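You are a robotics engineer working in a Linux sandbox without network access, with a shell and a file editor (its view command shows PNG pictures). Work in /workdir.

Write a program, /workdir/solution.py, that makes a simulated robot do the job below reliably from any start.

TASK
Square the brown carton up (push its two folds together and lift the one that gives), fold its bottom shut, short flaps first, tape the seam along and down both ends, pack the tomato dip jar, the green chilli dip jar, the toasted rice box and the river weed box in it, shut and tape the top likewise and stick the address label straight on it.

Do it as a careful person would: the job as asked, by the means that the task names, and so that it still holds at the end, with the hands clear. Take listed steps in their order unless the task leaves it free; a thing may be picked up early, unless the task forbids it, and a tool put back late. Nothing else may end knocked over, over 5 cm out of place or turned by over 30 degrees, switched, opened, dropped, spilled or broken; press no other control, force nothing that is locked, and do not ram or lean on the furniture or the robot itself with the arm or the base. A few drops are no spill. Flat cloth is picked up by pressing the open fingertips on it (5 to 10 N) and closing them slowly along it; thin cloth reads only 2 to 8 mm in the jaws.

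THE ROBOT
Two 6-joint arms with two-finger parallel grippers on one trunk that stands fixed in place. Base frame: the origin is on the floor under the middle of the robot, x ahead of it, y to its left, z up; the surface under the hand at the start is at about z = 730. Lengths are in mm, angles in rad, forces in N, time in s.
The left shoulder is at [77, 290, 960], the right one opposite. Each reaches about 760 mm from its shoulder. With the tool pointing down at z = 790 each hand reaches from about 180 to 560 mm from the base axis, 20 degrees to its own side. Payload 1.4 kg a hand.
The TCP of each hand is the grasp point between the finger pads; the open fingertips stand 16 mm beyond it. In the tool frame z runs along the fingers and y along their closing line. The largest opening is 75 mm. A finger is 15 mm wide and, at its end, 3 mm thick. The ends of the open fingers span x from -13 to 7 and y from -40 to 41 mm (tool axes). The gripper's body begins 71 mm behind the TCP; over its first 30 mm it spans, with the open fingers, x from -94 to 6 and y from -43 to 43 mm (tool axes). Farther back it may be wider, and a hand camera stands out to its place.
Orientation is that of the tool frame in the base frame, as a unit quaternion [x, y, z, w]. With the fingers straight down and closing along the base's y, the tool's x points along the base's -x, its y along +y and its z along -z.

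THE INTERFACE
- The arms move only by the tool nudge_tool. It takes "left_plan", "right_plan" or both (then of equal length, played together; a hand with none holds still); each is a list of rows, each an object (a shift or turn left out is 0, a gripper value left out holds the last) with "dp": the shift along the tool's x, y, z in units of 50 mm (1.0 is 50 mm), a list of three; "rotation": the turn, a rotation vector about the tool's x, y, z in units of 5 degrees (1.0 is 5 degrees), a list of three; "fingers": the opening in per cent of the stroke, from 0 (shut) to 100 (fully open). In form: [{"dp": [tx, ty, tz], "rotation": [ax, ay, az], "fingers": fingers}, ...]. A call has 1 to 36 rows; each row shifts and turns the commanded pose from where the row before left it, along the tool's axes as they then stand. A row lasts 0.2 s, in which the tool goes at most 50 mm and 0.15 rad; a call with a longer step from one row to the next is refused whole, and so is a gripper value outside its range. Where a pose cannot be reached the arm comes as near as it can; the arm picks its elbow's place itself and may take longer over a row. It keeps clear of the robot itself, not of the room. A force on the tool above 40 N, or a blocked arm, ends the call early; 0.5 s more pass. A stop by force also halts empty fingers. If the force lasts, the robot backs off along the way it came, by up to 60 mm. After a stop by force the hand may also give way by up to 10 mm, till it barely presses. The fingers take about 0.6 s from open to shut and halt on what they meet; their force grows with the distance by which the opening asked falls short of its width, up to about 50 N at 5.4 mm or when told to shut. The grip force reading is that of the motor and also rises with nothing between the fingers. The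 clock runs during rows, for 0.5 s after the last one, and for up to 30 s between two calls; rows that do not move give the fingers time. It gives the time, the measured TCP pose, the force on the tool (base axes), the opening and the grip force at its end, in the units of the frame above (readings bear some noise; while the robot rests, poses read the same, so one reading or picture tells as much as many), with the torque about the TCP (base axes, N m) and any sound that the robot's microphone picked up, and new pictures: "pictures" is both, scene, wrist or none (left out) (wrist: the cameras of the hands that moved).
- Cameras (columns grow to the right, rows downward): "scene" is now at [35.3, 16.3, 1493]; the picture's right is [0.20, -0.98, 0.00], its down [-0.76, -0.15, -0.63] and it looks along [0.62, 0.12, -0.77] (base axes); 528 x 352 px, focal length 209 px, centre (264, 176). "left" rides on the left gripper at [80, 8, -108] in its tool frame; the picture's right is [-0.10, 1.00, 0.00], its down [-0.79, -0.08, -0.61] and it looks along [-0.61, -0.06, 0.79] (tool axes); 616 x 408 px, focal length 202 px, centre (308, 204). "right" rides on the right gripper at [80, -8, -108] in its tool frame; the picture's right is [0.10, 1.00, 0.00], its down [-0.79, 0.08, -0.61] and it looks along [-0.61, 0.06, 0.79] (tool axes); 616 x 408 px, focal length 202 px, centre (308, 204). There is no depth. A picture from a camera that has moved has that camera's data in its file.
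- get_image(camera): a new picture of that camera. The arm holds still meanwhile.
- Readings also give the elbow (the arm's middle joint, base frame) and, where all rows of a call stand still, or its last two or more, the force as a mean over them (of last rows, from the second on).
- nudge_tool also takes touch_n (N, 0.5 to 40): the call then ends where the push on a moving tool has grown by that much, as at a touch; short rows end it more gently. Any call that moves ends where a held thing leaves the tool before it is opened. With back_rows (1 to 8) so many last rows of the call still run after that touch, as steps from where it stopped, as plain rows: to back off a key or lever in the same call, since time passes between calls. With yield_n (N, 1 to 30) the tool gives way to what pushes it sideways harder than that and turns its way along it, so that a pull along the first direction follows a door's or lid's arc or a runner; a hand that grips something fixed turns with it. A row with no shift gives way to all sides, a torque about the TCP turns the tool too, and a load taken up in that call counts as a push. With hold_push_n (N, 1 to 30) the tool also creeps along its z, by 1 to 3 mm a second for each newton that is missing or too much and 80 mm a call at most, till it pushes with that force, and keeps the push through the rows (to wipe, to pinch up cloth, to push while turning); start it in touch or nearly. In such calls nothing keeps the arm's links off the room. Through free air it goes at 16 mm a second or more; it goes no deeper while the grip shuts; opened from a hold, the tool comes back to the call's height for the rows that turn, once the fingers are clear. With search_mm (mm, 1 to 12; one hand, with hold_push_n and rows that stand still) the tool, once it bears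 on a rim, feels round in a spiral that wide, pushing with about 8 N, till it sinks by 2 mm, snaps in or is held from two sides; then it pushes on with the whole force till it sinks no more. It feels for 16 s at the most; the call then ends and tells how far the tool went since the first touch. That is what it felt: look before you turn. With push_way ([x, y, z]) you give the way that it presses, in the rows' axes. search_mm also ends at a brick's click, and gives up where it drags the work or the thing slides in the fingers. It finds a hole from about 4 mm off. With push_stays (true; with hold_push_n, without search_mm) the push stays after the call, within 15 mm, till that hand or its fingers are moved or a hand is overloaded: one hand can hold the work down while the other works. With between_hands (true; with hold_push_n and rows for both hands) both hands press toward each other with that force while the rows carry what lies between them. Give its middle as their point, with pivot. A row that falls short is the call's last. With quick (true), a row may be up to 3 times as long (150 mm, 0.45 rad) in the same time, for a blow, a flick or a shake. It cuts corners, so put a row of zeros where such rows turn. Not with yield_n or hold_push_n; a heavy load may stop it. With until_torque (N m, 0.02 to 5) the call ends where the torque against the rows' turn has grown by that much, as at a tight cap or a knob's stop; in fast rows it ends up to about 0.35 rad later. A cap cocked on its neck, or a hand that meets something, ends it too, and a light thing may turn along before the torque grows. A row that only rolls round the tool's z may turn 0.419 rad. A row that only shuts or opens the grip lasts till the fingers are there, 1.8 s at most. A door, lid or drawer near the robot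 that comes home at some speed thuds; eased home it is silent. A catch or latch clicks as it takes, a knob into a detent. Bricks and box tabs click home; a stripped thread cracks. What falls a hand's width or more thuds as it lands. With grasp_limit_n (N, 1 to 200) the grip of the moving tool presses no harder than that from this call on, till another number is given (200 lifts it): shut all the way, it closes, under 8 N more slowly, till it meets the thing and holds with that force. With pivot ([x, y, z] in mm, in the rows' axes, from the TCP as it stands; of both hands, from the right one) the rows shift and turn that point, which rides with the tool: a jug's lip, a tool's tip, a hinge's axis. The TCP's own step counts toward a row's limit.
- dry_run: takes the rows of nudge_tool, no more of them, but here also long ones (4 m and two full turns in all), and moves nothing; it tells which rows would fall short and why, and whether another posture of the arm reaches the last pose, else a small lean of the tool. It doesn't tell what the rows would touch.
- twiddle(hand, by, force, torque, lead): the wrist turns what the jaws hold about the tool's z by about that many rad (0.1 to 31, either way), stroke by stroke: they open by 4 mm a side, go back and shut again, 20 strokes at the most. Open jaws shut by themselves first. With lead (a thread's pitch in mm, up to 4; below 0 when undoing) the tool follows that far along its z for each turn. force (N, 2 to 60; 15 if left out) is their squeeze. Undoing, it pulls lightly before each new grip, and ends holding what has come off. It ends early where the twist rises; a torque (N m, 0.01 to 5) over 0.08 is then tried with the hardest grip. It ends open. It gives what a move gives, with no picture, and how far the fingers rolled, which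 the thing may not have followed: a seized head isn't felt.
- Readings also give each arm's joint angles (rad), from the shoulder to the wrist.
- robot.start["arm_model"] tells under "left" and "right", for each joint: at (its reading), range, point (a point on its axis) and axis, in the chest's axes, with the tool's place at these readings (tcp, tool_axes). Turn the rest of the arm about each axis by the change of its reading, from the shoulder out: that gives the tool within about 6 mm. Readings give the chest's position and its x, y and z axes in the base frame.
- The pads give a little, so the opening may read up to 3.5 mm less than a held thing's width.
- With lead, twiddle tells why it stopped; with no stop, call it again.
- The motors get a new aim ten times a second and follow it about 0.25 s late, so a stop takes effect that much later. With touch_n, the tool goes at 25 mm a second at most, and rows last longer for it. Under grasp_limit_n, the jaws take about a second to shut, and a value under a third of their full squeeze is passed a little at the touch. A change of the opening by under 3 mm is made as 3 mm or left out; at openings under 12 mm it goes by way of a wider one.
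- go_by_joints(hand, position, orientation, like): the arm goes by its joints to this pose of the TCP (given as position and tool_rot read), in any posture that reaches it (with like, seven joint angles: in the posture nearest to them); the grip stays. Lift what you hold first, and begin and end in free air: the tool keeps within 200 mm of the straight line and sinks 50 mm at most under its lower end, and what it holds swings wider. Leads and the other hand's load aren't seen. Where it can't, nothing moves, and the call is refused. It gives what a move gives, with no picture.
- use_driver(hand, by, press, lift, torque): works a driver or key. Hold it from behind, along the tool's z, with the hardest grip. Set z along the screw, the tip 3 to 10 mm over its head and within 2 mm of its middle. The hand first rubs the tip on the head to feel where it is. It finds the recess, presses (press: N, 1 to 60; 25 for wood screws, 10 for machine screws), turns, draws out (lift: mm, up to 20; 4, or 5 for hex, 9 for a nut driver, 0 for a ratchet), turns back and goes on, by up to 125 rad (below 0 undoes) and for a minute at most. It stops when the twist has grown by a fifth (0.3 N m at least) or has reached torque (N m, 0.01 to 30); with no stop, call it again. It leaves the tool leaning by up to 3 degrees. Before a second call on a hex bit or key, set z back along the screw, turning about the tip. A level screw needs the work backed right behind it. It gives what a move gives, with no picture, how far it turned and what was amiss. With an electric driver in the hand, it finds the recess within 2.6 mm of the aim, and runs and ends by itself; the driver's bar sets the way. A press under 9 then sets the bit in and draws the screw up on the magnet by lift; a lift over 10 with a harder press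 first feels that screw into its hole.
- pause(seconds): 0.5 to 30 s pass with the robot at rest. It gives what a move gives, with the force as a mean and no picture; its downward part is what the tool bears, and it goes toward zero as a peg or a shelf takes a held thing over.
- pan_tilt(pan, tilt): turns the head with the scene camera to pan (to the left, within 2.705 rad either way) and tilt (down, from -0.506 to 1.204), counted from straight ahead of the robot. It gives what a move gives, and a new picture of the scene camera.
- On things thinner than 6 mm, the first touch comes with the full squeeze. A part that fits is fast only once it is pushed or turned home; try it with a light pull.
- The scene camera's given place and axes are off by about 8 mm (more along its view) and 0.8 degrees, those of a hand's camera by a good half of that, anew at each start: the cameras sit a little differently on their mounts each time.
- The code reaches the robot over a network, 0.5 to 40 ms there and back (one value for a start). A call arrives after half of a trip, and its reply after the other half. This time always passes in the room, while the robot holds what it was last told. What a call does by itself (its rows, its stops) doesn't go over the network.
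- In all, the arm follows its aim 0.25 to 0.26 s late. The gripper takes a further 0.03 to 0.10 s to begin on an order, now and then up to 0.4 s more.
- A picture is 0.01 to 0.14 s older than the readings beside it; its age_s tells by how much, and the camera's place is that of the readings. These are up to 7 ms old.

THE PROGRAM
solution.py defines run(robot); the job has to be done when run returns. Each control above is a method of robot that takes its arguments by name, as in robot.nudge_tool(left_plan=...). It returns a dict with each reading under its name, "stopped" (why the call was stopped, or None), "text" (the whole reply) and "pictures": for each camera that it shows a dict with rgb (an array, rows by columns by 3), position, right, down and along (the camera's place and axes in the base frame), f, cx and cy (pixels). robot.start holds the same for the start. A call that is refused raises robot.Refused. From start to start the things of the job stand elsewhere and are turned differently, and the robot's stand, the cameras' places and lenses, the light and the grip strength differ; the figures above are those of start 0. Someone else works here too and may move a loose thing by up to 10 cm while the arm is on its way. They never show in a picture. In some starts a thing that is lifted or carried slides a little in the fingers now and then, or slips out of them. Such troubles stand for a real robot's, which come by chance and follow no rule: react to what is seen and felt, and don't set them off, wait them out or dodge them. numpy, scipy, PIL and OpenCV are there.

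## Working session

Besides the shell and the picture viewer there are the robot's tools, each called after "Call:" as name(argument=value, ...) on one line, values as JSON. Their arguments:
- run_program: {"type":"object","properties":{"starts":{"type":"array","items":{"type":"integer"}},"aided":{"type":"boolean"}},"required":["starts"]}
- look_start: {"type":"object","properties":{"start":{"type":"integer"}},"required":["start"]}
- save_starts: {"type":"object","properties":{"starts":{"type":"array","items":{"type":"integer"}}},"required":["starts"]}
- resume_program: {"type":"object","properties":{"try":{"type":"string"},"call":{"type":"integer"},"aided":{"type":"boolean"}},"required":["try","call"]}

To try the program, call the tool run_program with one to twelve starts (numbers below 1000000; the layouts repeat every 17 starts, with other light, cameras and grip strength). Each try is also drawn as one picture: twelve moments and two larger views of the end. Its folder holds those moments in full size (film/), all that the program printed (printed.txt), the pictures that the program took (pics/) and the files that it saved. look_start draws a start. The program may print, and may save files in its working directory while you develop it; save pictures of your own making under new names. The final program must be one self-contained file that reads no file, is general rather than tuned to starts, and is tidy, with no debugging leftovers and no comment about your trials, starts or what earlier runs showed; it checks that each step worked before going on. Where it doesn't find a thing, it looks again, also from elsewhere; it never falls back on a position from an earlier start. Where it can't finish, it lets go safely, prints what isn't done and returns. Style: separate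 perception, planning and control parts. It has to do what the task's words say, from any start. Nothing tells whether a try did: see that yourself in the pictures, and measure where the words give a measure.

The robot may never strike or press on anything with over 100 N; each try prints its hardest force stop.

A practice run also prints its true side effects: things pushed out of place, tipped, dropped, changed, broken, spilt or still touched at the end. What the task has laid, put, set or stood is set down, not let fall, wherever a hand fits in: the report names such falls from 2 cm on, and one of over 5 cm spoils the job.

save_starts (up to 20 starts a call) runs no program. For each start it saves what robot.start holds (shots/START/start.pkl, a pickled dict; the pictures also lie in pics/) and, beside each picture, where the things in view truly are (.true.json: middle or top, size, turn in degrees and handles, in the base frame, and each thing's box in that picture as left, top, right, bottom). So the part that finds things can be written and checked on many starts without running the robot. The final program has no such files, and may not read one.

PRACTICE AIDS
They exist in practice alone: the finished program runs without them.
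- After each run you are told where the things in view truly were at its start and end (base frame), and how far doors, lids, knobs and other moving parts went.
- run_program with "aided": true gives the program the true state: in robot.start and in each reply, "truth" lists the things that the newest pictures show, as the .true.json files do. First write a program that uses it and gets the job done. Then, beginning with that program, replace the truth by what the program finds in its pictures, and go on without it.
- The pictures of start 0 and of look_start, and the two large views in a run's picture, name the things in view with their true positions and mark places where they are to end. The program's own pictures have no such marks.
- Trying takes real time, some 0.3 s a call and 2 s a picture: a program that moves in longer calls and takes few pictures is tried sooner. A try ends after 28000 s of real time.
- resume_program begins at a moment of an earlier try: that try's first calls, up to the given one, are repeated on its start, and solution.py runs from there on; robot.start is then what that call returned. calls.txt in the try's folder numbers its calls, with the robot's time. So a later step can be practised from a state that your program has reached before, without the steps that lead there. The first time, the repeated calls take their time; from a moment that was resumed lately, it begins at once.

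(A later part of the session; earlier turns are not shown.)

```bash
cd /workdir && cat src/35_plans.py
```

```text
class Touch:
    """A fingertip on a point of a thing. The point is in the thing's frame, the tool's R in the room's."""

    def __init__(self, point, R, tip):
        self.point, self.R, self.tip = point, R, tip

    def pose(self, frame, shift=0):
        return tip_pose(frame(self.point) + shift, self.R, self.tip)


class Hold:
    """A grip on a thing: the tool's pose in the thing's frame, and the opening and the length of the way in."""

    def __init__(self, arm, pose, opening, way_in):
        self.arm, self.pose, self.opening, self.way_in = arm, pose, opening, way_in

    def hover(self, frame):
        return (frame * self.pose).backed(self.way_in)

    def settled(self, part):
        """The grip after the thing has turned some part of the way to lie flush between the pads."""
        closing = self.pose.R[:, 1]
        turn = cross(closing, unit(closing * (1, 1, 0)))
        return Pose(self.pose.p, exp_rot(part * turn) @ self.pose.R)


class Folds:
    """Both hands at the lying carton's left (-1) and right (1) fold. Places are along and above its flat frame."""
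    HOOK = 22.0

    def __init__(self, frame, arms, pitches, height):
        self.frame, self.heights = frame, {-1: None, 1: height}
        self.arms, self.pitches = dict(zip((-1, 1), arms)), dict(zip((-1, 1), pitches))

    @staticmethod
    def hook(shear):
        """Where one finger lies on the half open carton while the other one is behind its upper right fold."""
        return vec(-21, 7) + Carton.WIDTH * vec(cos(shear), sin(shear))

    def leg(self, side, place, push=None):
        leg = Planner.fold_tool(self.frame, side, self.pitches[side], *place, self.heights[side])
        leg.push = None if push is None else self.frame.R @ push
        return leg

    def legs(self, left, right, left_push=None, right_push=None):
        return {self.arms[-1]: self.leg(-1, left, left_push), self.arms[1]: self.leg(1, right, right_push)}

    def tips(self):
        return np.array([self.frame.local(arm.pose(self.leg(side, (0, 0)).at))[::2] for side, arm in self.arms.items()])


def aims(arm, point, pitches, swings=range(-45, 46, 15), rolls=range(-120, 121, 20)):
    """Orientations of a tool near a point, counted from the plane that the arm works in."""
    pitch, swing, roll = grid(pitches, swings, rolls)
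    return down(heading(point - arm.model.chain.base), pitch) @ rx(swing) @ rz(roll)


def slipperiness(R, way):
    """A cost for pushing along a way with so much lean that the fingers' smooth edges touch, and not their pads."""
    x, _, z = np.moveaxis(apply(np.swapaxes(R, -1, -2), way), -1, 0)
    return 4 * np.maximum(0, -0.05 - x) + 6 * np.maximum(0, x - z + 0.3)


def slide(start, goal, part, haste=1.0):
    """Poses part of the way along the table from a start to goals. Haste lets the shift outrun the turn."""
    turn = wrap(heading(goal.R[..., 0]) - heading(start.R[:, 0]))
    return Pose(start.p + (goal.p - start.p) * np.minimum(1, part * haste)[..., None], rz(part * turn) @ start.R)


def through(knots):
    """For rows of four knots, sixteen steps that lead straight from knot to knot."""
    return np.column_stack([np.interp(np.arange(16) / 5, range(4), row) for row in np.eye(4)]) @ knots


def rising_ways(low, high, up, random, n=2500):
    """Rows of tool poses from a low one to a high one. Each shifts, rises, turns, and tilts an axis of the tool at its own times."""
    tilt = unit(cross(low.R @ up, high.R @ up) + 1e-9) * np.arccos(np.clip(up @ low.R.T @ high.R @ up, -1, 1))
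    turn = log_rot(exp_rot(-tilt) @ high.R @ low.R.T)
    parts = np.sort(random.uniform(-0.5, 1.5, (n, 2, 4)).clip(0, 1), 1)
    via = low.p + parts[..., [0, 0, 1]] * (high.p - low.p)
    via[..., :2] += random.normal(size=(n, 2, 2)) * random.choice((0, 0, 50, 120), (n, 2, 1))
    via[..., 2] += random.choice((0, 0, 0, 30, 60, 100), (n, 2))
    via[::3, 1, :2] = via[::3, 0, :2]
    steps = through(np.hstack([np.tile([*low.p, 0, 0], (n, 1, 1)), np.dstack([via, parts[..., 2:]]), np.tile([*high.p, 1, 1], (n, 1, 1))]))
    turns = turn - 2 * np.pi * unit(turn + 1e-9) * (norm(turn) > 1.2) * (random.random((n, 1, 1)) < 0.3)
    return Pose(steps[..., :3], exp_rot(steps[..., 4:] * tilt) @ exp_rot(steps[..., 3:4] * turns) @ low.R)


def winding_ways(start, goal, random, n=2500):
    """Rows of postures from a start to a goal. Each joint moves at its own times, and strays a little."""
    via = start + np.sort(random.uniform(-0.2, 1.2, (n, 2, 6)).clip(0, 1), 1) * (goal - start)
    via += random.normal(size=(n, 1, 6)) * random.choice((0.1, 0.2, 0.3), (n, 1, 1))
    return through(np.hstack([np.tile(start, (n, 1, 1)), via, np.tile(goal, (n, 1, 1))]))


class Planner:
    """Chooses places for things, and ways for the hands that are within reach and free."""
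    PARKS = {"left": Pose((230, 430, 1000), down(20, 20)), "right": Pose((130, -560, 1000), down(-70, 20))}

    def __init__(self, world, left, right):
        self.world, self.left, self.right = world, left, right

    def other(self, arm):
        return self.left if arm is self.right else self.right

    def space(self, arm, opening=None, put=(), touch=(), skip=(), other="as it is", **options):
        """An arm's room, with some things put elsewhere, some to be touched and some left out."""
        things = {**self.world.things, **{thing.name: thing for thing in put}}
        left_out = [*skip, *[thing.name for thing in touch]]
        return Space(arm.model, arm.opening if opening is None else opening,
                     [solid for name, thing in things.items() if name not in left_out for solid in thing.solids()],
                     [solid for thing in touch for solid in thing.solids()],
                     self.other(arm).balls() if isinstance(other, str) else other, arm.held, **options)

    def retreat(self, arm):
        """The pose to which a hand best draws back from whatever it may be touching."""
        back, up = grid((0, 40, 80), (0, 40, 80, 140))
        ends, space = arm.goal.backed(back[:, None]).moved(up[:, None] * Z), self.space(arm)
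        q, margin = arm.model.inverse(Pose.stack([arm.goal.moved(part * (ends.p - arm.goal.p)) for part in (0.2, 0.5, 1)], 1))
        return ends[np.argmax(np.minimum(space.clearance(q), 25).sum(1) - (back + up) / 50 - 1000 * (margin.min(1) < 0))]

    def carrying_ways(self, arm, goal):
        """Rows of postures by which a hand may take what it holds to a posture.

        Those come first that keep it low, level and well over the table the most, where a fall would do no harm."""
        (thing, hold), model, random = arm.holds, arm.model, np.random.default_rng(0)
        start, end = model.forward(arm.q_goal), model.forward(goal)
        order = 1 if start.p[2] <= end.p[2] else -1
        by_tool, margin = model.inverse(rising_ways(*(start, end)[::order], hold.pose.R[2], random)[:, ::order])
        by_joints = winding_ways(arm.q_goal, goal, random)
        q = np.vstack([by_tool, by_joints])
        margin = np.vstack([margin, model.inverse(model.forward(by_joints))[1]])
        q = q[(margin.min(1) >= min(0.05, margin[0, 0], margin[0, -1])) & (np.abs(np.diff(q, axis=1)).max((1, 2)) < 0.9)]
        poses = model.forward(q) * hold.pose.inverse()
        middle = poses(thing.BALANCE)
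        height = middle[..., 2] - middle[..., [0, -1], 2].min(1, keepdims=True)
        harm = 1 + np.abs(height) / 40 + 6 * np.arccos(poses.R[..., 2, 2].clip(-1, 1))
        harm += np.clip(50 - self.world.table.inset(middle), 0, 80) / 10
        harm += np.clip(norm((middle - model.chain.base)[..., :2]) - 540, 0, 160) / 10
        length, angle = poses[:, :-1].gap(poses[:, 1:])
        return q[np.argsort(((length + 60 * angle) * (harm[:, :-1] + harm[:, 1:])).sum(1))]

    def lookouts(self, arm, point, count, distances, room, side=None):
        """Postures from which a hand's camera sees a point, if need be from one side, as unlike each other as can be."""
        random, n = np.random.default_rng(0), 1500 + 400 * count
        slant = np.column_stack([random.uniform(-1.3, 0.4, n), random.uniform(-1.3, 1.3, n), np.ones(n)])
        slant = slant if side is None else side + Z + random.uniform(-0.8, 0.8, (n, 1)) * cross(side, Z)
        eye = point + unit(slant) * random.uniform(*distances, (n, 1))
        R = axes(point - eye, vec(1, 0.01, 0.02)) @ rz(random.uniform(0, 360, n)) @ rx(-random.uniform(10, 28, n))
        R = R if side is None else R @ ry(random.uniform(-30, 30, n))
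        demand = Demand(self.space(arm), [Pose(eye, R) * arm.model.mount().inverse()], room, 0.15)
        merits = demand.merits()
        q = demand.q[merits >= (1 if merits.max() >= 1 else 0.4), 0]
        if not len(q):
            return []
        weights = vec(1.5, 1.5, 1.5, 1, 1, 0.6)
        picks = [np.argmin(norm((q - (arm.q_goal if count == 1 else q.mean(0))) * weights))]
        while len(picks) < count:
            picks.append(np.argmax(norm((q[:, None] - q[picks]) * weights).min(1)))
        return list(q[picks])

    def press(self, arm, point, frames, space):
        """A shut fingertip that presses down on a point of a thing, in each of the thing's frames."""
        R = aims(arm, frames[0](point), range(0, 81, 10))
        touch = Touch(point, R, foremost(R, -Z))
        poses = [touch.pose(frames[0], 30 * Z)] + [touch.pose(frame) for frame in frames]
        cost = 0.8 * (1 + R[:, 2, 2]) + slipperiness(R, -Z)
        return [(Touch(point, R[row], touch.tip[row]), score) for row, score in ranked([Demand(space, poses, 10)], cost)]

    # ---------------------------------------------------------------- places for the carton

    def work_place(self):
        """Where the carton stands for the work, with room to turn it over: x runs along it to the right, y away from the robot."""
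        x, y, yaw = grid(range(470, 541, 5), range(-200, -99, 5), (-47, -50, -53, -56))
        places = on_table(x, y, yaw)[:, None]
        foot = places(np.column_stack(grid((-108, 0, 108), (-78, 78), (20,))))
        sweep = places(np.column_stack(grid((-118, 0, 118), (-90, 40, 125), (20,))))
        fixed = self.world.solids("table", "carton", *[good.name for good in GOODS])
        cost = np.hypot(1.5 * (x - 487), y + 130) + np.abs(yaw + 50) * 4
        cost += 4 * np.maximum(0, 15 - self.world.table.inset(foot).min(1))
        cost += 2 * np.maximum(0, 20 - distance(fixed, sweep).min(1))
        return places[np.argmin(cost), 0]

    @staticmethod
    def place_of(carton):
        return on_table(*carton.pose.p[:2], heading(carton.pose.R[:, 0]))

    def work_room(self, place):
        """The room that goods have to leave free for the standing carton, and for taking up the gun."""
        return [block((-128, 128), (-100, 150), (0, 200)).placed(place),
                block((-230, 130), (-150, 130), (0, 200)).placed(self.world["tape gun"].pose), *self.far_room(place)]

    @staticmethod
    def far_room(place):
        """The room in which goods would be out of reach behind the standing carton."""
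        return [block((545, 900), (-700, -10), (TABLE, TABLE + 200)), block((-128, 128), (90, 170), (0, 200)).placed(place)]

    @staticmethod
    def flat_frame(carton_pose):
        """The frame on the table under the flat carton's middle."""
        return on_table(*carton_pose(75 * X)[:2], heading(carton_pose.R[:, 0]))

    FOLD_HEIGHTS, FOLD_LEANS = {-1: 3.0, 1: 9.6}, {-1: 30, 1: 24}
    FOLD_WAYS = {-1: ((-192, 30), (-192, 3), (-180, 3), (-205, 25), (-280, 100)),
                 1: ((192, 30), (192, 9), (165, 105), (-5, 165), (-115, 105))}

    @staticmethod
    def fold_tool(frame, side, pitch, x, z, height=None):
        """A waypoint with a fingertip's corner before the left (-1) or the right (1) fold.

        The hand leans, and is so far open that the corner is at that height while the other finger is on the table."""
        R = rx(pitch) @ rz(-6 * side) @ ry(side * Planner.FOLD_LEANS[side]) @ axes(-Z, -Y)
        opening = np.max((height or Planner.FOLD_HEIGHTS[side]) / np.abs(R[..., 2, 1])) - 6
        opening *= opening > 3
        corner = vec(6.5, side * (opening / 2 + 3), 16)
        return Go(frame * tip_pose(vec(x, -10, z), R, corner), opening, at=corner)

    def squaring_room(self):
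        """The room that the carton and the hands need while it is squared, in the flat frame."""
        legs = [self.fold_tool(Pose(), side, pitch, *place)
                for side, way in self.FOLD_WAYS.items() for place in way for pitch in (0, 8)]
        balls = np.vstack([Cloud(hand_balls(leg.opening) + (0, 0, 0, 10)).placed(leg.to).balls for leg in legs])
        return [block((-188, 188), (-131, 131), (0, 200)), block((-250, 0), (-131, 131), (60, 200)),
                Cloud(balls[balls[:, 2] - balls[:, 3] < 80])]

    @staticmethod
    def swept_room(start, goal, haste):
        """The room that the flat carton sweeps on its way."""
        return [block((-188, 188), (-131, 131), (0, 200)).placed(slide(start, goal, np.array(part), haste))
                for part in np.linspace(0.1, 1, 10)]

    def fold_demands(self, frames, pitches, skip):
        return [Demand(self.space(arm, 8 + 8 * side, touch=[World.TOP], skip=skip, other=None, free_balls=FINGER_BALLS),
                       [self.fold_tool(frames, side, pitch, *place).to for place in self.FOLD_WAYS[side]], 10, 0.15)
                for arm, side, pitch in zip((self.left, self.right), (-1, 1), pitches)]

    @staticmethod
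    def flap_room(frame):
        """How much farther from the robot the carton lies than a hand needs to get at its near flaps."""
        return frame.p[..., 0] - 414 - (heading(frame.R[..., 0]) + 90)

    def fold_pitches(self, frame):
        """How far each hand pitches forward to square the carton where it lies, or None if it cannot."""
        pitch_left, pitch_right = grid((0, 8, 16), (0, 8, 16))
        demands = self.fold_demands(frame, (pitch_left, pitch_right), ["carton"])
        if self.flap_room(frame) > 0 and self.world.table.inset(frame(vec((-200, -30, 0), (200, -30, 0)))).min() > 0:
            for row, score in ranked(demands, (pitch_left + pitch_right) / 100):
                if score > 0.25:
                    return pitch_left[row], pitch_right[row]
        return None

    def squaring_place(self):
        """The flat frame at which to square the carton, and the haste of the way there."""
        carton, goods = self.world["carton"], self.world.goods()
        start = self.flat_frame(carton.pose)
        x, y, yaw, haste, pitch = grid(range(380, 541, 15), range(-280, -59, 15), range(-111, -68, 7), (1, 3), (0, 8))
        goals = on_table(x, y, yaw)
        outline = start.local(carton.pose(carton.outline()))
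        fixed = self.world.solids("table", "carton", *[good.name for good in goods])
        rooms = self.squaring_room()
        room, gaps = np.full(len(x), 50.0), [good.gap(rooms, goals.inverse() * good.pose) for good in goods]
        for part in np.linspace(0.125, 1, 8):
            frames = slide(start, goals, part, haste)
< truncated lines 266-288 >
...ts[second]) - 190) + 0.5 * norm(points[first] + points[second])
        cost += 0.5 * np.maximum(0, reach[0][first] - 480) + 0.5 * np.maximum(0, reach[1][second] - 480)
        cost += np.maximum(0, 140 - (places[:, first, 1] - places[:, second, 1]).min(0))
        for i in np.argsort(cost)[:6]:
            room = {"touch": [World.TOP], "skip": [carton.name], "free_balls": FINGER_BALLS}
            for right, merit in self.press(self.right, points[second[i]], frames, self.space(self.right, 0, other=None, **room)):
                balls = self.right.balls([right.pose(frame) for frame in frames[:1] + frames], 0)
                for left, score in self.press(self.left, points[first[i]], frames, self.space(self.left, 0, other=balls, **room)):
                    best.append((min(merit, score) - cost[i] / 300, {self.left: left, self.right: right}))
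        return best_of(best, "drag the carton")[0]

    # ---------------------------------------------------------------- holding the carton by a flap

    @staticmethod
    def flap_grips(along, slant, flip, depth=53.0):
        """Tool poses in a flap's frame, with the fingers astride it and pointing at its hinge but for a slant."""
        return Pose(np.stack(np.broadcast_arrays(along, depth, 0.0), -1), rz(slant) @ axes(-Y, X) @ rz(flip))

    @staticmethod
    def upending(carton, end, goal, part):
        """The carton on its way from lying to standing with an end up.

        Its lowest edge is carried to its place and set down while the carton hangs in balance; then it rolls over that edge."""
        sign, carried = Carton.ENDS[end], min(1, part / 0.6)
        upper = np.sign(carton.pose.R[2, 2])
        edge = vec(0, sign * (TABLE - goal.p[2]), -upper * Carton.HALF[2])
        turn = wrap(heading(goal.R[:, 0]) - heading(carton.pose.R[:, 0]))
        R = rz(turn * carried) @ carton.pose.R @ rx(90 * sign * upper * part)
        point = carton.pose(edge) + (goal(edge) - carton.pose(edge)) * carried + 15 * sin(180 * carried) * Z
        return Pose(point, R) * Pose(-edge)

    def stopovers(self, place):
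        """Free places for the standing carton round the work place, the nearest first."""
        x, y, yaw = grid((-80, -40, -20, 0, 40), (-60, -25, 0, 25, 60), (-70, 0, 25, 50))
        places = Pose(place.p + np.column_stack([x, y, 0 * x]), rz(yaw) @ place.R)
        foot = places[:, None](np.column_stack(grid((-108, -54, 0, 54, 108), (-78, 0, 78), (20,))))
        leaning = places[:, None](np.column_stack(grid((-108, -54, 0, 54, 108), (-115, -78, 0, 78), (50,))))
        room = np.minimum(distance(self.world.solids("table", "carton"), np.hstack([foot, leaning])).min(1) - 10,
                          self.world.table.inset(foot).min(1) - 2)
        beyond = distance(self.world.solids("table", "carton"), places[:, None](np.column_stack(grid(range(-108, 109, 27), (105, 130), (20,)))))
        order = np.argsort(np.hypot(x, y) + np.abs(yaw) + 2 * np.clip(10 - beyond.min(1), 0, 30))
        return [places[i] for i in order if room[i] > 0]

    def upend(self, carton, end, place):
        """The way to take the lying carton by its upper long flap and stand it with that end up.

        It is the wall, the hold in the flap's frame, the flap's bend at the start, and the goal; or None."""
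        options = []
        wall = max(("front", "back"), key=lambda name: carton.flap(name, end, 0).p[2])
        along, slant, flip, bend = grid(range(-45, 46, 15), range(-70, 71, 10), (0, 180), (-12, -20, -28, -35))
        bend, grips = np.minimum(bend, carton.flaps[wall, end]), self.flap_grips(along, slant, flip)
        entry = Pose((carton.flap(wall, end) * grips).p, (carton.flap(wall, end, bend) * grips).R)
        for arm in (self.left, self.right):
            demand = Demand(self.space(arm, 70, put=[carton], other=None), [entry.backed(back) for back in (55, 25, 0)], 8, 0.15)
            cost = -bend / 150 + np.abs(along) / 300 + np.abs(slant) / 500
            found = [(row, score) for row, score in ranked([demand], cost, 500) if score + cost[row] > 0.25]
            rows, merit = np.array([row for row, _ in found], int), np.array([score for _, score in found])
            for k, stop in enumerate(self.stopovers(place) * bool(found)):
                goal = carton.standing(stop, end)
                way = [carton.at(self.upending(carton, end, goal, part)).flap(wall, end, bend[rows] * max(0, 1 - 3 * part))
                       * grips[rows] for part in (0, 0.15, 0.3, 0.6, 0.8)]
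                final = carton.at(goal).flap(wall, end, 0) * grips[rows]
                demand = Demand(self.space(arm, 26, skip=[carton.name], other=None), way + [final, final.backed(60)], 12, 0.15)
                options += [(score - 0.3 * (k > 0) - k / 200, wall, Hold(arm, grips[rows[i]], 70, 55), bend[rows[i]], goal)
                            for i, score in ranked([demand], -merit)]
        return best_of(options, "stand the carton up") if options else None

    def upending_place(self, end, place):
        """The nearest free pose for the lying carton from which it can be stood up."""
        carton, others = self.world["carton"], self.world.solids("table", "carton")
        dx, dy, turn = grid((20,), (-110, -70, 0, 50), (-15, 0, 15))
        goals = Pose(carton.pose.p + np.column_stack([dx, dy, 0 * dx]), rz(turn) @ carton.pose.R)
        balls = carton.balls(carton.pose)
        gap = (distance(others, goals[:, None](balls[:, :3])) - balls[:, 3]).min(1)
        for i in np.argsort(np.abs(dy) + 4 * np.abs(turn) + 20 * np.maximum(0, 8 - gap)):
            if (dy[i] or turn[i]) and self.upend(carton.at(goals[i]), end, place):
                return goals[i]
        raise Trouble("no way was found to stand the carton up")

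    PINCH, PINCH_AT = 5.0, vec(0, -21, -38)
    TIPPING = ((0, 0, 0), (20, 5, 0), (39, 10, 0), (50, 0, 10), (50, 25, 0), (58, 55, 0), (66, 80, 0), (78, 95, 0), (90, 100, -3))

    def tipping(self, carton):
        """The poses through which the upturned carton goes from standing to lying on its far wall.

        It turns between two fingertips: first by its weight, as it is lifted, and then on its far edge, as it is lowered.
        A step is its angle, the fingertips' way from the robot, and its height over the table."""
        angle, away, height = vec(*self.TIPPING).T
        R, place = carton.pose.R @ rx(-angle), self.place_of(carton)
        depth = apply(R, self.PINCH_AT - (0, 123.5, Carton.HALF[2]))[:, 2]
        axis = carton.pose(self.PINCH_AT) * (1, 1, 0) + np.outer(away, place.R[:, 1]) + np.outer(TABLE + depth + height, Z)
        return Pose(axis, R) * Pose(-self.PINCH_AT)

    def pinch(self, at, frames):
        """A fingertip of each hand on an end wall of the carton, which goes through some poses."""
        carton, touches, half = self.world["carton"], {}, len(frames.p) // 2
        for arm, side in ((self.right, 1), (self.left, -1)):
            point, way = at + side * Carton.HALF[0] * X, -side * carton.pose.R[:, 0]
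            R = aims(arm, carton.pose(point), range(0, 81, 8), range(-48, 49, 8), range(-120, 121, 10))
            R = R[apply(np.swapaxes(R, 1, 2), way)[:, 0] > 0.08]
            touch = Touch(point, R, foremost(R, way))
            demands = [Demand(self.space(arm, 0, touch=[carton.at(frames[i])], other=None),
                              [touch.pose(frames[i], back * side * frames[i].R[:, 0]) for back in (0, 35 * (i <= 0))], 8, 0.2)
                       for i in (0, half // 2, half, 3 * half // 2, -1)]
            leading = [arm.model.leading(touch.pose(frames[i]), self.PINCH * way, touch.tip) for i in (0, half, -1)]
            demands.append(Demand(Space(arm.model, 0, []), leading, 5, 0.08))
            row = choose("pinch the carton", demands, leading[0].gap(touch.pose(frames[0]))[0] / 200 + slipperiness(R, way))
            touches[arm] = Touch(point, R[row], touch.tip[row])
        return touches

    def shift(self, end, goal):
        """The wall and the hold by which to carry the carton by a flap of an end to a goal."""
        carton, options = self.world["carton"], []
        along, slant, flip = grid((-30, 0, 30), range(-70, 71, 10), (0, 180))
        grips = self.flap_grips(along, slant, flip)
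        for wall in Carton.HINGE:
            way = [carton.at(carton.pose.towards(goal, part)).flap(wall, end) * grips for part in (0, 0.5, 1)]
            for arm in (self.left, self.right) * bool(abs(carton.flaps[wall, end]) < 25):
                demands = [Demand(self.space(arm, 40, other=None), [way[0].backed(55), way[0]], 8),
                           Demand(self.space(arm, 40, skip=[carton.name], other=None),
                                  [pose.moved(20 * Z) for pose in way] + [way[-1].backed(55)])]
                options += [(score - 0.1 * (wall in ("left", "right")), wall, Hold(arm, grips[row], 40, 55))
                            for row, score in ranked(demands, np.abs(along) / 200 + np.abs(slant) / 500)]
        return best_of(options, "carry the carton")

    # ---------------------------------------------------------------- the goods

    @staticmethod
    def good_grips(good):
        """Tool poses in a good's frame, and what each costs."""
        height = 2 * good.shape[0].half[2]
        if good.fallen:
            yaw, pitch = grid((68, 90, 112, 248, 270, 292), (-125, -90, -60, -45, 45, 60, 90, 125))
            return Pose(np.tile((height - 7) * Z, (len(yaw), 1)), down(yaw, pitch)).backed(5), np.abs(cos(yaw)) / 2
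        if isinstance(good, Jar):
            yaw, pitch, along, lean = grid(range(0, 360, 15), (-30, -20, -10, 0, 15, 30, 45, 55, 62), (0,), (0,))
        else:
            yaw, pitch, along, lean = grid((90, 270), (-30, -20, -10, 0, 15, 30, 40, 48, 55), (-24, -12, 0, 12, 24),
                                           (-24, -12, 0, 12, 24))
        place = np.stack([0 * yaw, along, height - 4 + 0 * yaw], -1)
        return Pose(place, ry(lean) @ down(yaw, pitch)), np.abs(pitch) / 150 + np.abs(along) / 120 + np.abs(lean) / 30

    @staticmethod
    def openings(good):
        """The openings with which a hand may come at a good, each with its cost."""
        return (75, 0), (2 * good.shape[0].half[0] + 14, 0.1)

    def pick_demand(self, good, arm, poses, opening):
        space = self.space(arm, opening, touch=[World.TOP], skip=[good.name], other=None)
        return Demand(space, [poses.backed(70), poses.backed(35), poses, poses.moved(30 * Z)], 10, 0.2)

    def picks(self, good, arm, count):
        """The best few holds of a hand on a good, each with its score."""
        grips, cost = self.good_grips(good)
        poses, found = good.pose * grips, []
        for opening, penalty in self.openings(good):
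            lowest = poses.p[:, 2] + 16 * poses.R[:, 2, 2] - opening / 2 * np.abs(poses.R[:, 2, 1]) - TABLE
            found += [(Hold(arm, grips[row], opening, 70), score) for row, score in
                      ranked([self.pick_demand(good, arm, poses, opening)], np.where(lowest > 3, cost + penalty, np.inf), count)]
        return sorted(found, key=lambda pair: -pair[1])[:count]

    def free_spots(self, good, rooms, better_not, stance=Pose()):
        """Poses on the table for a good, clear of all else and of some rooms, and what each costs."""
        table = self.world.table
        step, turns = (35, range(-180, 180, 24)) if good.fallen else (15, range(-90, 91, 30))
        x, y, turn = grid(np.arange(34 - table.half[0], 120, step), np.arange(table.half[1] - 34, -table.half[1], -step), turns)
        spots = Pose(table.pose(np.column_stack([x, y, 0 * x])), rz(turn) @ good.upright().pose.R) * stance
        gap = np.minimum(good.gap(self.world.solids("table", good.name), spots) - 8, good.gap(rooms, spots) - 4)
        keep = (gap > 0) & (table.inset(spots[:, None](good.shape[0].vertices())).min(1) > 8)
        spots, gap = spots[keep], gap[keep]
        cost = norm(spots.p - good.pose.p) / 800 + np.maximum(0, 15 - gap) / 60 + np.abs(turn[keep]) / 900
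        return spots, cost + 0.8 * (good.gap(better_not, spots) < 4)

    def move_away(self, good, rooms, better_not=()):
        """A hold on a good and a pose for it outside some rooms, or None if no hand can take it there."""
        return self.carry(good, *self.free_spots(good, rooms, better_not))

    def lay_handier(self, jar, rooms):
        """A hold on a lying jar, and a way to lay it from which it is easier to stand up: near, free, and its lid half to the arm."""
        spots, costs = self.free_spots(jar, rooms, (), Jar.LYING)
        reach = [(spots.p - arm.model.chain.base) * (1, 1, 0) for arm in (self.left, self.right)]
        costs += np.min([np.abs(0.5 + (unit(way) * spots.R[..., 2]).sum(1)) + np.abs(norm(way) - 400) / 80 for way in reach], 0)
        costs += np.maximum(0, 80 - jar.gap(self.world.solids("table", jar.name), spots)) / 50
        return self.carry(jar, spots, costs)

    def carry(self, good, spots, costs):
        """The best hold on a good and the best of some poses to take it to, or None."""
        best = []
        for arm in (self.left, self.right):
            for hold, merit in self.picks(good, arm, 16 if good.fallen else 5):
                poses = spots * hold.settled(0.5)
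                space = self.space(arm, min(hold.opening, 64), touch=[World.TOP], skip=[good.name], other=None)
                demand = Demand(space, [poses.moved(30 * Z), poses, poses.backed(60)], 12, 0.3)
                best += [(score + merit, hold, spots[row]) for row, score in ranked([demand], costs)]
        return max(best, key=lambda option: option[0])[1:] if best else None

    def pulls(self, packet):
        """Ways to drag a box nearer that is too far away to be gripped: a score, a hand, its touch, and the goal."""
        dx, dy = grid(range(-120, 121, 20), range(-120, 121, 20))
        shifts, solids, options = np.column_stack([dx, dy, 0 * dx]), self.world.solids("table", packet.name), []
        gap = np.min([packet.gap(solids, packet.pose.moved(part * shifts)) - 12 * part for part in (0.25, 0.5, 0.75, 1)], 0)
        shifts = shifts[(gap > min(0, packet.gap(solids)) - 3) & (np.hypot(dx, dy) > 30)
                        & (self.world.table.inset(packet.pose.p + shifts) > 50)]
        for arm in (self.left, self.right):
            reach = norm((packet.pose.p + shifts - arm.model.chain.base)[:, :2])
            nearer = np.nonzero(reach < norm((packet.pose.p - arm.model.chain.base)[:2]) - 25)[0]
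            for i in nearer[np.argsort(reach[nearer])[:4]]:
                point = packet.pose.local(packet.pose.p - 6 * unit(shifts[i])) + 2 * packet.shape[0].half[2] * Z
                goal, space = packet.pose.moved(shifts[i]), self.space(arm, 0, touch=[packet], other=None)
                options += [(score - reach[i] / 100, arm, touch, goal)
                            for touch, score in self.press(arm, point, [packet.pose, goal], space)]
        return options
```

```bash
cd /workdir && cat src/37_taping.py src/63_taping.py src/25_finding.py
```

```text
class Stroke:
    """The way of the gun's roller over a shut end: up the right wall, along the seam and down the left wall.

    A step is: along the seam, height over it, the gun's tilt, the way of pressing (90 is down), and the force.
    The roller goes round the corners unloaded, since the soft arm would let it snap over them.
    At the end the gun tilts till its blade cuts the tape."""
    FIRST, FORCE, WEIGHT = 5.5, 7.0, 7.5

    def __init__(self, end, hold, tilt):
        self.end, self.hold, first, force, weight = end, hold, self.FIRST, self.FORCE, self.WEIGHT
        self.waiting = ((-150, -45, -8, 0, 0),)
        self.first = ((-143, -60, -8, 0, 0), (-120.5, -60, -8, 0, 0), (-120.5, -60, -8, 0, first), (-120.5, -36, -8, 0, first),
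                      (-120.5, -13, -8, 0, first), (-120.5, -13, -8, 0, 0), (-123, 24, -8, 0, 0), (-92, 24, -8, 90, 0),
                      (-92, 13, -8, 90, 0), (-92, 13, -8, 90, weight), (-60, 13, -4, 90, weight), (-20, 13, 0, 90, weight))
        self.middle = ((20, 13, 18, 90, weight), (58, 13, 37, 90, weight), (80, 13, 48, 90, weight), (96, 13, 56, 90, weight),
                       (96, 14, 57, 90, 0), (124, 16, (57 + tilt) / 2, 90, 0), (124, -14, tilt, 180, 0))
        low = np.maximum(tilt - 8, 57)
        self.last = ((120.5, -14, tilt, 180, 0), (120.5, -14, tilt, 180, force), (120.5, -38, (tilt + low) / 2, 180, force),
                     (120.5, -62, low, 180, force), (120.5, -62, 45, 180, 4), (125, -62, 33, 180, 4), (125, -62, 33, 180, 0))
        self.leaving = ((160, -50, 35, 180, 0),)

    def poses(self, carton, steps):
        """The tool's poses at some steps."""
        seam, turns = carton.seam(self.end), [ry(step[2]) @ axes(Y, -Z) for step in steps]
        return [seam * Pose(vec(step[0], 0, step[1]) - R @ Gun.ROLLER, R) * self.hold.pose for step, R in zip(steps, turns)]


class TapingPlanner(ClosingPlanner):
    """Plans the work with the tape gun, which the right hand holds from behind."""
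    HOLDING, LIGHT, HAULING = 9.5, 2.0, 10.0

    @staticmethod
    def gun_grips(along, yaw, pitch):
        return Pose(np.stack(np.broadcast_arrays(along, -16.0, 27.0), -1), down(yaw, pitch))

    def gun_demand(self, poses):
        """The right hand takes up or lays down the gun."""
        space = self.space(self.right, 55, touch=[World.TOP], skip=["tape gun"], other=None)
        space.held = None
        return Demand(space, [poses.backed(70), poses, poses.moved(30 * Z)], 10, 0.15)

    def taping_place(self, end, place):
        """The work place, or a place to the left of it if the gun has no room at the carton's right wall."""
        carton, stroke = self.world["carton"], Stroke(end, Hold(self.right, Pose(), 0, 0), 0)
        fixed = self.world.solids("table", "carton", "tape gun", *[good.name for good in GOODS])
        shifts = np.column_stack(grid((-20, -10, 0), range(0, 91, 10), (0,)))
        gap = np.min([self.world["tape gun"].gap(fixed, pose.moved(shifts)) for pose in
                      stroke.poses(carton.at(carton.standing(place, end)), stroke.first[:2])], 0)
        return place.moved(shifts[np.argmin(norm(shifts) + 10 * np.maximum(0, 10 - gap))])

    def stroke(self, end):
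        """The stroke that is within reach with a hold near the gun's weight, and its handle low under the left arm."""
        along, pitch, tilt = grid((-62, -76, -90), range(-8, -33, -6), (58, 66, 74, 82))
        strokes = Stroke(end, Hold(self.right, self.gun_grips(along, 180, pitch), 55, 70), tilt)
        poses = strokes.poses(self.world["carton"], strokes.waiting + strokes.first[::6] + strokes.middle[::2] + strokes.last[::3] + strokes.leaving)
        demand = Demand(self.space(self.right, 22, skip=["tape gun"], other=None), poses, 20, 0.25)
        row = choose("lead the tape gun", [demand], -along / 200 - pitch / 400 - tilt / 100)
        return Stroke(end, Hold(self.right, strokes.hold.pose[row], 55, 70), tilt[row])

    def takes_gun(self, hold):
        return bool(ranked([self.gun_demand(Pose.stack([self.world["tape gun"].pose * hold.pose]))], 0))

    def gun_holds(self, pose):
        """The holds on the gun at a pose, each with its score. Those from ahead, near its weight, are the better ones."""
        along, yaw, pitch = grid((-48, -60), (0, 180), (0, 15, 30, 45))
        grips, cost = self.gun_grips(along - yaw / 12, yaw, pitch), np.abs(pitch - 25) / 200 - along / 200 + yaw / 90
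        return [(Hold(self.right, grips[row], 55, 70), score)
                for row, score in ranked([self.gun_demand(pose * grips)], cost, len(cost))]

    def gun_turn(self, goals, costs=0, demands=()):
        """A hold on the gun, and the one of some poses to which it is carried."""
        return best_of([(score + merit, hold, goals[i]) for hold, merit in self.gun_holds(self.world["tape gun"].pose)
                        for i, score in ranked([self.gun_demand(goals * hold.pose), *demands], costs)], "turn the tape gun")

    def gun_haul(self, home):
        """Open fingertips on the gun's roll, to slide it between a home where its handle is out of reach and a pose where it is not."""
        gun, solids = self.world["tape gun"], self.world.solids("table", "tape gun")
        dx, dy, yaw, pitch = grid(range(-200, 201, 25), range(-200, 201, 25), range(0, 360, 30), (0, 15, 30, 42))
        shifts, touch = np.column_stack([dx, dy, 0 * dx]), Touch(Gun.ROLL + 28 * Z, down(yaw, pitch), vec(6.5, 0, 16))
        goals = home.moved(shifts)
        gap = np.min([gun.gap(solids, home.moved(part * shifts)) for part in (0.5, 1)], 0)
        inset = self.world.table.inset(goals[:, None](vec(Gun.ROLL, Gun.ROLLER))).min(1)
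        demands = [Demand(self.space(self.right, 60, skip=[gun.name], other=None),
                          [touch.pose(home, 30 * Z), touch.pose(home), touch.pose(goals)], 12, 0.15),
                   self.gun_demand(goals * self.gun_grips(-48, 180 * (home.R[0, 0] < 0), 0))]
        cost = norm(shifts) / 600 + np.abs(shifts @ home.R[:, 1]) / 300 + pitch / 200 + np.maximum(0, 30 - gap) / 50
        row = choose("reach the tape gun", demands, np.where((gap > 5) & (inset > 30), cost, np.inf))
        return Touch(touch.point, touch.R[row], touch.tip), goals[row]

    def gun_turn_for(self, hold):
        """How to turn the gun so that it can be taken with another hold."""
        gun = self.world["tape gun"]
        dx, dy, yaw = grid(range(-210, 241, 30), range(-210, 91, 30), range(20, 91, 10))
        goals = Pose(gun.pose(Gun.BALANCE) + np.column_stack([dx, dy, 0 * dx]), rz(yaw)) * Pose(-Gun.BALANCE)
        gap = gun.gap([*self.world.solids("table", gun.name), self.work_room(self.place_of(self.world["carton"]))[0]], goals)
        inset = self.world.table.inset(goals[:, None](vec(Gun.ROLL, Gun.ROLLER, (-30, -3, 0)))).min(1)
        cost = np.hypot(dx, dy) / 600 + yaw / 400 + np.maximum(0, 40 - gap) / 100 + np.maximum(0, 50 - inset) / 100
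        return self.gun_turn(goals, np.where((gap > 8) & (inset > 15), cost, np.inf), [self.gun_demand(goals * hold.pose)])

    def toppling(self, gun):
        """A hand, its touch high on the gun that stands on its roll, and the shifts by which it lays that flat."""
        way, options = -gun.pose.R[:, 2], []
        point = gun.pose.local(gun.pose(Gun.ROLL) - 27 * way + 38 * Z)
        shifts = [-30 * way, 0 * way, 25 * way + 12 * Z, 62 * way + 14 * Z]
        for arm in (self.left, self.right):
            R = aims(arm, gun.pose(point), range(0, 81, 10))
            touch = Touch(point, R, foremost(R, way))
            poses = [touch.pose(gun.pose, shift) for shift in shifts]
            demands = [Demand(self.space(arm, 0, touch=[gun], other=None), poses[:2], 15),
                       Demand(self.space(arm, 0, skip=[gun.name], other=None), poses[2:])]
            options += [(score, arm, Touch(point, R[row], touch.tip[row]), shifts)
                        for row, score in ranked(demands, slipperiness(R, way))]
        return best_of(options, "lay the tape gun flat")

    def beside_gun(self, what, touch, opening, cost, stroke, steps, presses):
        """The best of some touches of the left hand on a shut end, while the gun is at some steps.

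        The robot keeps its arms apart by their commands, which lead the pressing hands by far."""
        carton, left, right = self.world["carton"].sealed(stroke.end), self.left, self.right
        seam, poses = carton.seam(stroke.end), stroke.poses(carton, steps)
        demands = [Demand(self.space(left, opening, touch=[carton], other=joined(right.balls(poses, 22))),
                          [touch.pose(seam, 25 * Z), touch.pose(seam)], 15, 0.2)]
        for press, least in presses:
            other = body_balls(right.model, right.model.inverse(right.model.leading(
                Pose.stack(poses), press, stroke.hold.pose.local(Gun.ROLLER)))[0], 22)
            leading = left.model.leading(touch.pose(seam), self.holding(press, least), touch.tip)
            demands.append(Demand(Space(left.model, 0, [], other=joined(other)), [leading], 55, 0.05))
        strain = left.model.strain(left.model.lead(demands[0].q[:, 1], self.holding(press), touch.tip))[:, 0]
        row = choose(what, demands, cost + strain / 4 + 3 * np.maximum(0, strain - 1) + slipperiness(touch.R, -Z))
        return Touch(touch.point[row], touch.R[row], touch.tip[row])

    def shutting(self, stroke):
        """The left hand's fingertips astride the seam, where they hold both long flaps down."""
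        seam = self.world["carton"].seam(stroke.end)
        along, lean = grid((55, 70, 85), range(20, 41, 4))
        R = seam.R @ axes(np.column_stack([-sin(lean), 0 * lean, -cos(lean)]), X)
        touch = Touch(np.column_stack([along, 0 * along, 0 * along]), R, np.tile((6.5, 0, 16), (len(R), 1)))
        presses = ((0 * X, self.HOLDING), (-Stroke.WEIGHT * Z, self.HOLDING))
        return self.beside_gun("hold the flaps shut", touch, 60, along / 500 - lean / 100, stroke, stroke.first[-1:], presses)

    def steadying(self, stroke):
        """A left fingertip on the shut end, which holds the carton against the roller on its left wall."""
        seam = self.world["carton"].seam(stroke.end)
        turns = aims(self.left, seam.p, range(10, 71, 10), range(-60, 61, 15))
        turns = turns[slipperiness(turns, -Z) < 1.5]
        along, aside, row = grid((-25, 0, 25, 50), (-10, -30, -50), range(len(turns)))
        R = turns[row.astype(int)]
        touch = Touch(np.column_stack([along, aside, 0 * along]), R, foremost(R, -Z))
        presses = ((0 * X, self.LIGHT), (-Stroke.FORCE * seam.R[:, 0], self.LIGHT))
        return self.beside_gun("steady the carton", touch, 0, -aside / 200, stroke, stroke.last[:5], presses)

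    @staticmethod
    def veering(seam, touch):
        """The roller's push on the left wall for each newton of it. It veers toward the steadying fingertip,
        lest the carton turn about that."""
        along, aside, _ = touch.point
        return seam.R @ vec(-1, np.clip(0.7 * aside / (Carton.HALF[0] - along), -0.45, 0.45), 0)

    def holding(self, press, least=HOLDING):
        """The left hand's force on the carton while the roller presses on it. The table bears the rest."""
        sideways = press * (1, 1, 0)
        return -np.interp(norm(sideways), (0, Stroke.FIRST), (least, self.HOLDING)) * Z - 0.72 * sideways

    # ---------------------------------------------------------------- taping

    def take_gun(self, plan):
        """Pick the gun up. The plan gives a hold and anything else, and that is returned."""
        def approach(gun):
            hold, _ = chosen = plan()
            return chosen, lambda gun: {hold.arm: Go(hold.hover(gun.pose), hold.opening)}

        gun, (hold, rest) = self.approach("tape gun", approach)
        self.gun_home = self.gun_home or gun.pose
        self.pick(gun, hold)
        return rest

    def lay_gun(self, goal):
        self.locate(self.set_down(self.right, goal), self.right)

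    def haul_gun(self, touch, goal):
        """Slide the gun by its roll."""
        def hover(gun):
            return {self.right: Go(touch.pose(gun.pose, 30 * Z), 60)}

        gun, _ = self.approach("tape gun", lambda gun: (None, hover))
        self.gun_home = self.gun_home or gun.pose
        self.drag(gun.pose, goal, {self.right: touch}, self.plan.HAULING)
        self.locate(gun.at(goal), self.right)

    def topple_gun(self):
        """Lay the gun flat again if a fall has left it standing on its roll."""
        def plan(gun):
            arm, touch, shifts = chosen = self.plan.toppling(gun)
            return chosen, lambda gun: {arm: Go(touch.pose(gun.pose, shifts[0]), 0)}

        if self.gun.fallen:
            gun, (arm, touch, shifts) = self.approach("tape gun", plan)
            self.move(arm, [touch.pose(gun.pose, shift) for shift in shifts[1:]], speed=40)
            self.move(arm, arm.goal.moved(50 * Z))
            if self.look_round(self.world.put(gun.at(gun.pose.moved(shifts[-1])).upright())).fallen:
                raise Trouble("the tape gun does not lie flat")

    def ready_gun(self, *holds):
        """Slide and turn the gun, as far as needed, till the right hand can take it with one of some holds."""
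        plan = self.plan
        if not (any(map(plan.takes_gun, holds)) or plan.gun_holds(self.gun.pose)):
            self.haul_gun(*plan.gun_haul(self.gun.pose))
        if not any(map(plan.takes_gun, holds)):
            self.lay_gun(self.take_gun(lambda: plan.gun_turn_for(holds[0])))

    def tape(self, end):
        """Shut the long flaps and tape them: up the right wall, along the seam and down the left wall."""
        plan, right = self.plan, self.right
        self.topple_gun()
        self.keep_in_place(end, plan.taping_place(end, self.place), 0.065)
        stroke = plan.stroke(end)
        self.ready_gun(stroke.hold)
        rest = self.take_gun(lambda: (stroke.hold, self.gun.pose))
        stroke.hold = right.holds[1]
        self.go(right, stroke.poses(self.carton, stroke.waiting)[0])
        touch = self.shut_flaps(stroke)
        self.go(right, stroke.poses(self.carton, stroke.first)[0])
        self.rig.settle(right)
        self.eyes.check_grip(right)
        self.lead_gun(stroke, touch)
        self.lay_gun(rest)
        self.check_tape(end)

    def check_tape(self, end):
        """See that the long flaps have stayed down, and that the seam and both tails show tape."""
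        self.park(self.right)
        untaped = self.carton
        shares = [self.eyes.taped_share("scene", end, 0) if self.eyes.find(untaped.sealed(end)) else 0]
        if shares[0] < 0.5:
            self.world.put(untaped.at(self.carton.pose))
            raise Trouble(f"the {end} did not stay shut")
        seam = self.carton.seam(end)
        for arm, side in ((self.right, -1), (self.left, 1)) * bool(shares[0] > 0.92):
            for q in self.plan.lookouts(arm, seam((108 * side, 0, -30)), 1, (150, 240), 30, 1.2 * side * seam.R[:, 0]):
                self.go(arm, q)
                shares.append(self.eyes.taped_share(arm.name, end, side))
                self.park(arm)
        if shares[0] <= 0.92 or min(shares) < 0.7:
            raise Trouble(f"the tape on the {end} has a gap")

    def return_gun(self):
        def at_home():
            return self.gun_home is None or np.all(np.less(self.gun.pose.gap(self.gun_home), (25, 0.25)))

        self.topple_gun()
        if at_home():
            return
        touch, goal = (None, self.gun_home) if self.plan.gun_holds(self.gun_home) else self.plan.gun_haul(self.gun_home)
        self.ready_gun(*[hold for hold, _ in self.plan.gun_holds(goal)])
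        self.lay_gun(self.take_gun(lambda: self.plan.gun_turn(Pose.stack([goal]))))
        if touch:
            self.haul_gun(touch, self.gun_home)
        if not at_home():
            raise Trouble("the tape gun is not in its place")

    def lead_gun(self, stroke, shutting):
        """The left hand holds the flaps shut till the tape does, and then the carton while its left wall is taped."""
        plan, left = self.plan, self.left
        self.roll(stroke, stroke.first, shutting, plan.HOLDING)
        self.lift_off(left, shutting)
        self.park(left)
        self.roll(stroke, stroke.middle)
        steadying, seam = plan.steadying(stroke), self.carton.seam(stroke.end)
        self.go(left, steadying.pose(seam, 25 * Z), 0)
        self.rig.settle(left, within=2)
        self.move(left, [steadying.pose(seam), Go(push=-plan.LIGHT * Z, at=steadying.tip)], speed=50)
        self.roll(stroke, stroke.last, steadying, plan.LIGHT)
        self.lift_off(left, steadying)
        self.park(left)
        self.roll(stroke, stroke.leaving)

    def roll(self, stroke, steps, touch=None, least=0):
        """Lead the gun's roller through some steps. The left hand, if it has a touch on the carton, bears the roller's push.

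        If the carton gives way to the roller all the same, the rest of the stroke follows it."""
        arm, drag, given = self.right, 0.3, 0 * X
        roller = stroke.hold.pose.local(Gun.ROLLER)
        for step in steps:
            angle, force = step[3:]
            inward, ahead = vec((cos(angle), 0, -sin(angle)), (sin(angle), 0, cos(angle))) @ self.carton.seam(stroke.end).R.T
            if not force:
                self.world.put(self.carton.at(self.carton.pose.moved(given)))
            press = force * (self.plan.veering(self.carton.seam(stroke.end), touch) if angle == 180 and force else inward)
            legs = {arm: Go(stroke.poses(self.carton, [step])[0], push=press + drag * (force > 0) * ahead, at=roller)}
            if touch:
                legs[self.left] = Go(push=self.plan.holding(press, least), at=touch.tip)
            self.bear(legs, speed=45)
            lag = arm.goal(roller) - arm.pose(roller)
            drag = np.clip(drag + 0.6 * (lag @ ahead) / arm.lead_of(ahead, roller), 0, 2)
            given = inward * (force > 0 and angle != 90) * np.interp(-lag @ inward, (2, 6, 50), (0, 9, 53))
            if norm(lag + given) > 28:
                raise Trouble("the roller left its way")


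# ======================================================================
# Perception: finding the table and the things on it
# ======================================================================

class Table:
    """The green table and what bounds it. Its x points to the wall, its y to the left."""

    def __init__(self, view):
        x, y = np.meshgrid(np.arange(0, 1250, 4.0), np.arange(-1000, 700, 4.0), indexing="ij")
        points = np.stack([x, y, 0 * x + TABLE], -1)
        pixels = view.project(points)[0]
        green, white = (view.sample(view.likeness(paint), pixels, 0) > 0.5 for paint in ("table", "white"))
        green = cv2.morphologyEx(green.astype(np.uint8), cv2.MORPH_OPEN, np.ones((3, 3)))
        labels = cv2.connectedComponents(cv2.dilate(green, np.ones((7, 7))))[1] * green
        if not green.any():
            raise Trouble("the table is not in sight")
        top = np.uint8(labels == np.argmax(np.bincount(labels[labels > 0])))
        self.pose, self.half = self.outline(points[top > cv2.erode(top, np.ones((3, 3)))])
        if not (200 < self.half[0] and self.half[1] < 600):
            raise Trouble("the table is not wholly in sight")
        self.leaflet = self.find_leaflet(self.pose.local(points), white)

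    @staticmethod
    def outline(rim):
        """The pose and the half size of that rectangle round some points which the most of them lie on."""
        yaws = np.arange(-90, 90, 0.5)
        local = (rim @ rz(yaws))[..., :2]
        low, high = np.percentile(local, (0.5, 99.5), axis=1, keepdims=True)
        hugging = np.exp(-(np.minimum(local - low, high - local).min(-1) / 10) ** 2).sum(1)
        i = np.argmax(hugging * (np.diff(high - low)[:, 0, 0] > 0))
        return on_table(*rz(yaws[i])[:2, :2] @ (low + high)[i, 0] / 2, yaws[i]), (high - low)[i, 0] / 2

    def find_leaflet(self, local, white):
        """The pose of the foot of the instruction sheet that leans at the back, and its width."""
        white = white & (np.abs(local[..., :2]) < self.half - 10).all(-1)
        labels = cv2.connectedComponents(cv2.morphologyEx(white.astype(np.uint8), cv2.MORPH_CLOSE, np.ones((3, 3))))[1]
        blobs = [local[labels == k] for k in range(1, labels.max() + 1)]
        sheet = max(blobs, key=lambda blob: np.ptp(blob[:, 1]), default=np.zeros((1, 3)))
        if np.ptp(sheet[:, 1]) < 250:
            return self.pose * Pose((self.half[0] - 200, 0, 0)), 2 * self.half[1]
        columns = sheet[:, 1] // 12
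        front = np.percentile([sheet[columns == column, 0].min() for column in np.unique(columns)], 20)
        foot = sheet[np.abs(sheet[:, 0] - front - 15) < 20, 1]
        return self.pose * Pose((front, (foot.min() + foot.max()) / 2, 0)), np.ptp(foot)

    def inset(self, points):
        """How far points lie within the table's edges."""
        return (self.half - np.abs(self.pose.local(points)[..., :2])).min(-1)

    def in_use(self, point):
        """Whether a point lies over the table and not behind the leaflet's foot."""
        local, span = self.leaflet[0].local(point), self.leaflet[1]
        return self.inset(point) > -15 and (local[0] < 30 or abs(local[1]) > span / 2)

    def solids(self):
        """The wall, the leaflet, and room for whatever stands on the table to the left."""
        (depth, width), (foot, span) = self.half, self.leaflet
        return [Solid(self.pose * Pose((depth + 100, 0, 300)), (200, 2400, 800)),
                Solid(foot * Pose(vec(0, 0, 0), ry(26)) * Pose((30, 0, 150)), (64, span + 10, 304)),
                Solid(self.pose * Pose((0, width + 335, 0)), (2 * depth, 600, 80)),
                Solid(self.pose * Pose((130, width + 580, 0)), (2 * depth - 200, 600, 440))]


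def silhouette(view, bodies):
    mask = np.zeros(view.rgb.shape[:2], np.uint8)
    for body in bodies:
        hull = cv2.convexHull(np.int32(np.clip(16 * (view.project(body)[0] - 0.5), -1e6, 1e6)))
        cv2.fillConvexPoly(mask, hull, 1, shift=4)
    return mask > 0


def patches(view, paint, gap):
    """The convex outlines of a paint's patches; parts that are under gap pixels apart count as one."""
    painted = cv2.morphologyEx(np.uint8(view.likeness(paint) > 0.5), cv2.MORPH_OPEN, np.ones((2, 2)), anchor=(0, 0))
    labels = cv2.connectedComponents(cv2.dilate(painted, np.ones((gap, gap))))[1]
    return [cv2.convexHull(cv2.findNonZero(np.uint8(labels[window] == k) & painted[window])
                           + (window[1].start, window[0].start))
            for k, window in enumerate(find_objects(labels), 1)]


def search(view, thing, allowed):
    """Seek a thing anywhere on the table, resting as it did. Returns the best fit, or None."""
    bodies = thing.bodies()
    anchor = (np.vstack(bodies) if isinstance(thing, Carton) else bodies[0]).mean(0)
    area = cv2.contourArea(cv2.convexHull(np.float32(np.vstack(bodies)[:, :2])))
    labels, places, guesses = np.zeros(view.rgb.shape[:2], np.int32), [], []
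    for outline in patches(view, thing.paints[0], 1 + int(thing.PRINT * view.f / (view.pose.p[2] - anchor[2] + 60))):
        moments = cv2.moments(outline)
        if moments["m00"] > 10:
            place = view.at_height(vec(moments["m10"], moments["m01"]) / moments["m00"] + 0.5, anchor[2])
            if 0.12 < moments["m00"] * (norm(place - view.pose.p) / view.f) ** 2 / area < 8 and allowed(place):
                places.append(place)
                cv2.fillConvexPoly(labels, outline, len(places))
    sizes, shown = np.bincount(labels.ravel()), view.likeness(*thing.paints) > 0.5 if thing.fallen else labels > 0
    for place in places:
        for turn in thing.turns:
            mask = silhouette(view, [(body - anchor) @ rz(turn).T + place for body in bodies])
            touched = np.unique(labels[mask])
            overlap = (mask & shown).sum() / (mask.sum() + sizes[touched[touched > 0]].sum() + 1)
            guesses.append((overlap, thing.pose.turned(rz(turn), anchor).moved(place - anchor)))
    guesses.sort(key=lambda guess: -guess[0])
    fits = [Fit([view], thing.at(pose), leeway(15, 12), 30 if area > 2e4 else 14)
            for overlap, pose in guesses[:4] if overlap > max(0.15, 0.7 * guesses[0][0])]
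    fits = [fit for fit in fits if fit.quality > 0.45 and fit.count > 7 and allowed(fit.thing.pose.p)]
    return max(fits, key=lambda fit: fit.quality, default=None)


def right_way_round(view, carton):
    """The flat carton, turned so that the slits between its flaps lie where they are seen."""
    def darkness(guess):
        x, y = np.meshgrid(np.arange(33, 58, 2.0), [-110, -95, -80, -65, 65, 80, 95, 110])
        points = guess.pose(np.stack([x, y, 0 * x + 10 - Carton.HALF[2]], -1))
        level = view.sample(view.colours()[..., 0], view.project(points)[0])
        return np.nanmedian(1 - level.min(1) / level.max(1))
    other = carton.at(carton.pose.turned(rz(180), carton.pose((Carton.WIDTH / 2, 0, 0))))
    return max((carton, other), key=darkness)


class World:
    """What is known of the room: the table, the things by their names, and the goods on the carton's floor."""
    TOP = Thing("table", [block((100, 1600), (-1200, 1200), (-200, 0))])

    def __init__(self):
        self.table, self.things, self.packed = None, {"table": self.TOP}, []

    def __getitem__(self, name):
        return self.things[name]

    def put(self, thing):
        self.things[thing.name] = thing
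        return thing

    def pack(self, good):
        del self.things[good.name]
        self.packed.append(good.at(self["carton"].floor().inverse() * good.pose))

    def set_table(self, table):
        self.table = table
        self.put(Thing("surroundings", table.solids()).at(Pose()))

    def solids(self, *without):
        return [solid for name, thing in self.things.items() if name not in without for solid in thing.solids()]

    def goods(self):
        """The goods that are still on the table."""
        return [self.things[good.name] for good in GOODS if good.name in self.things]
```

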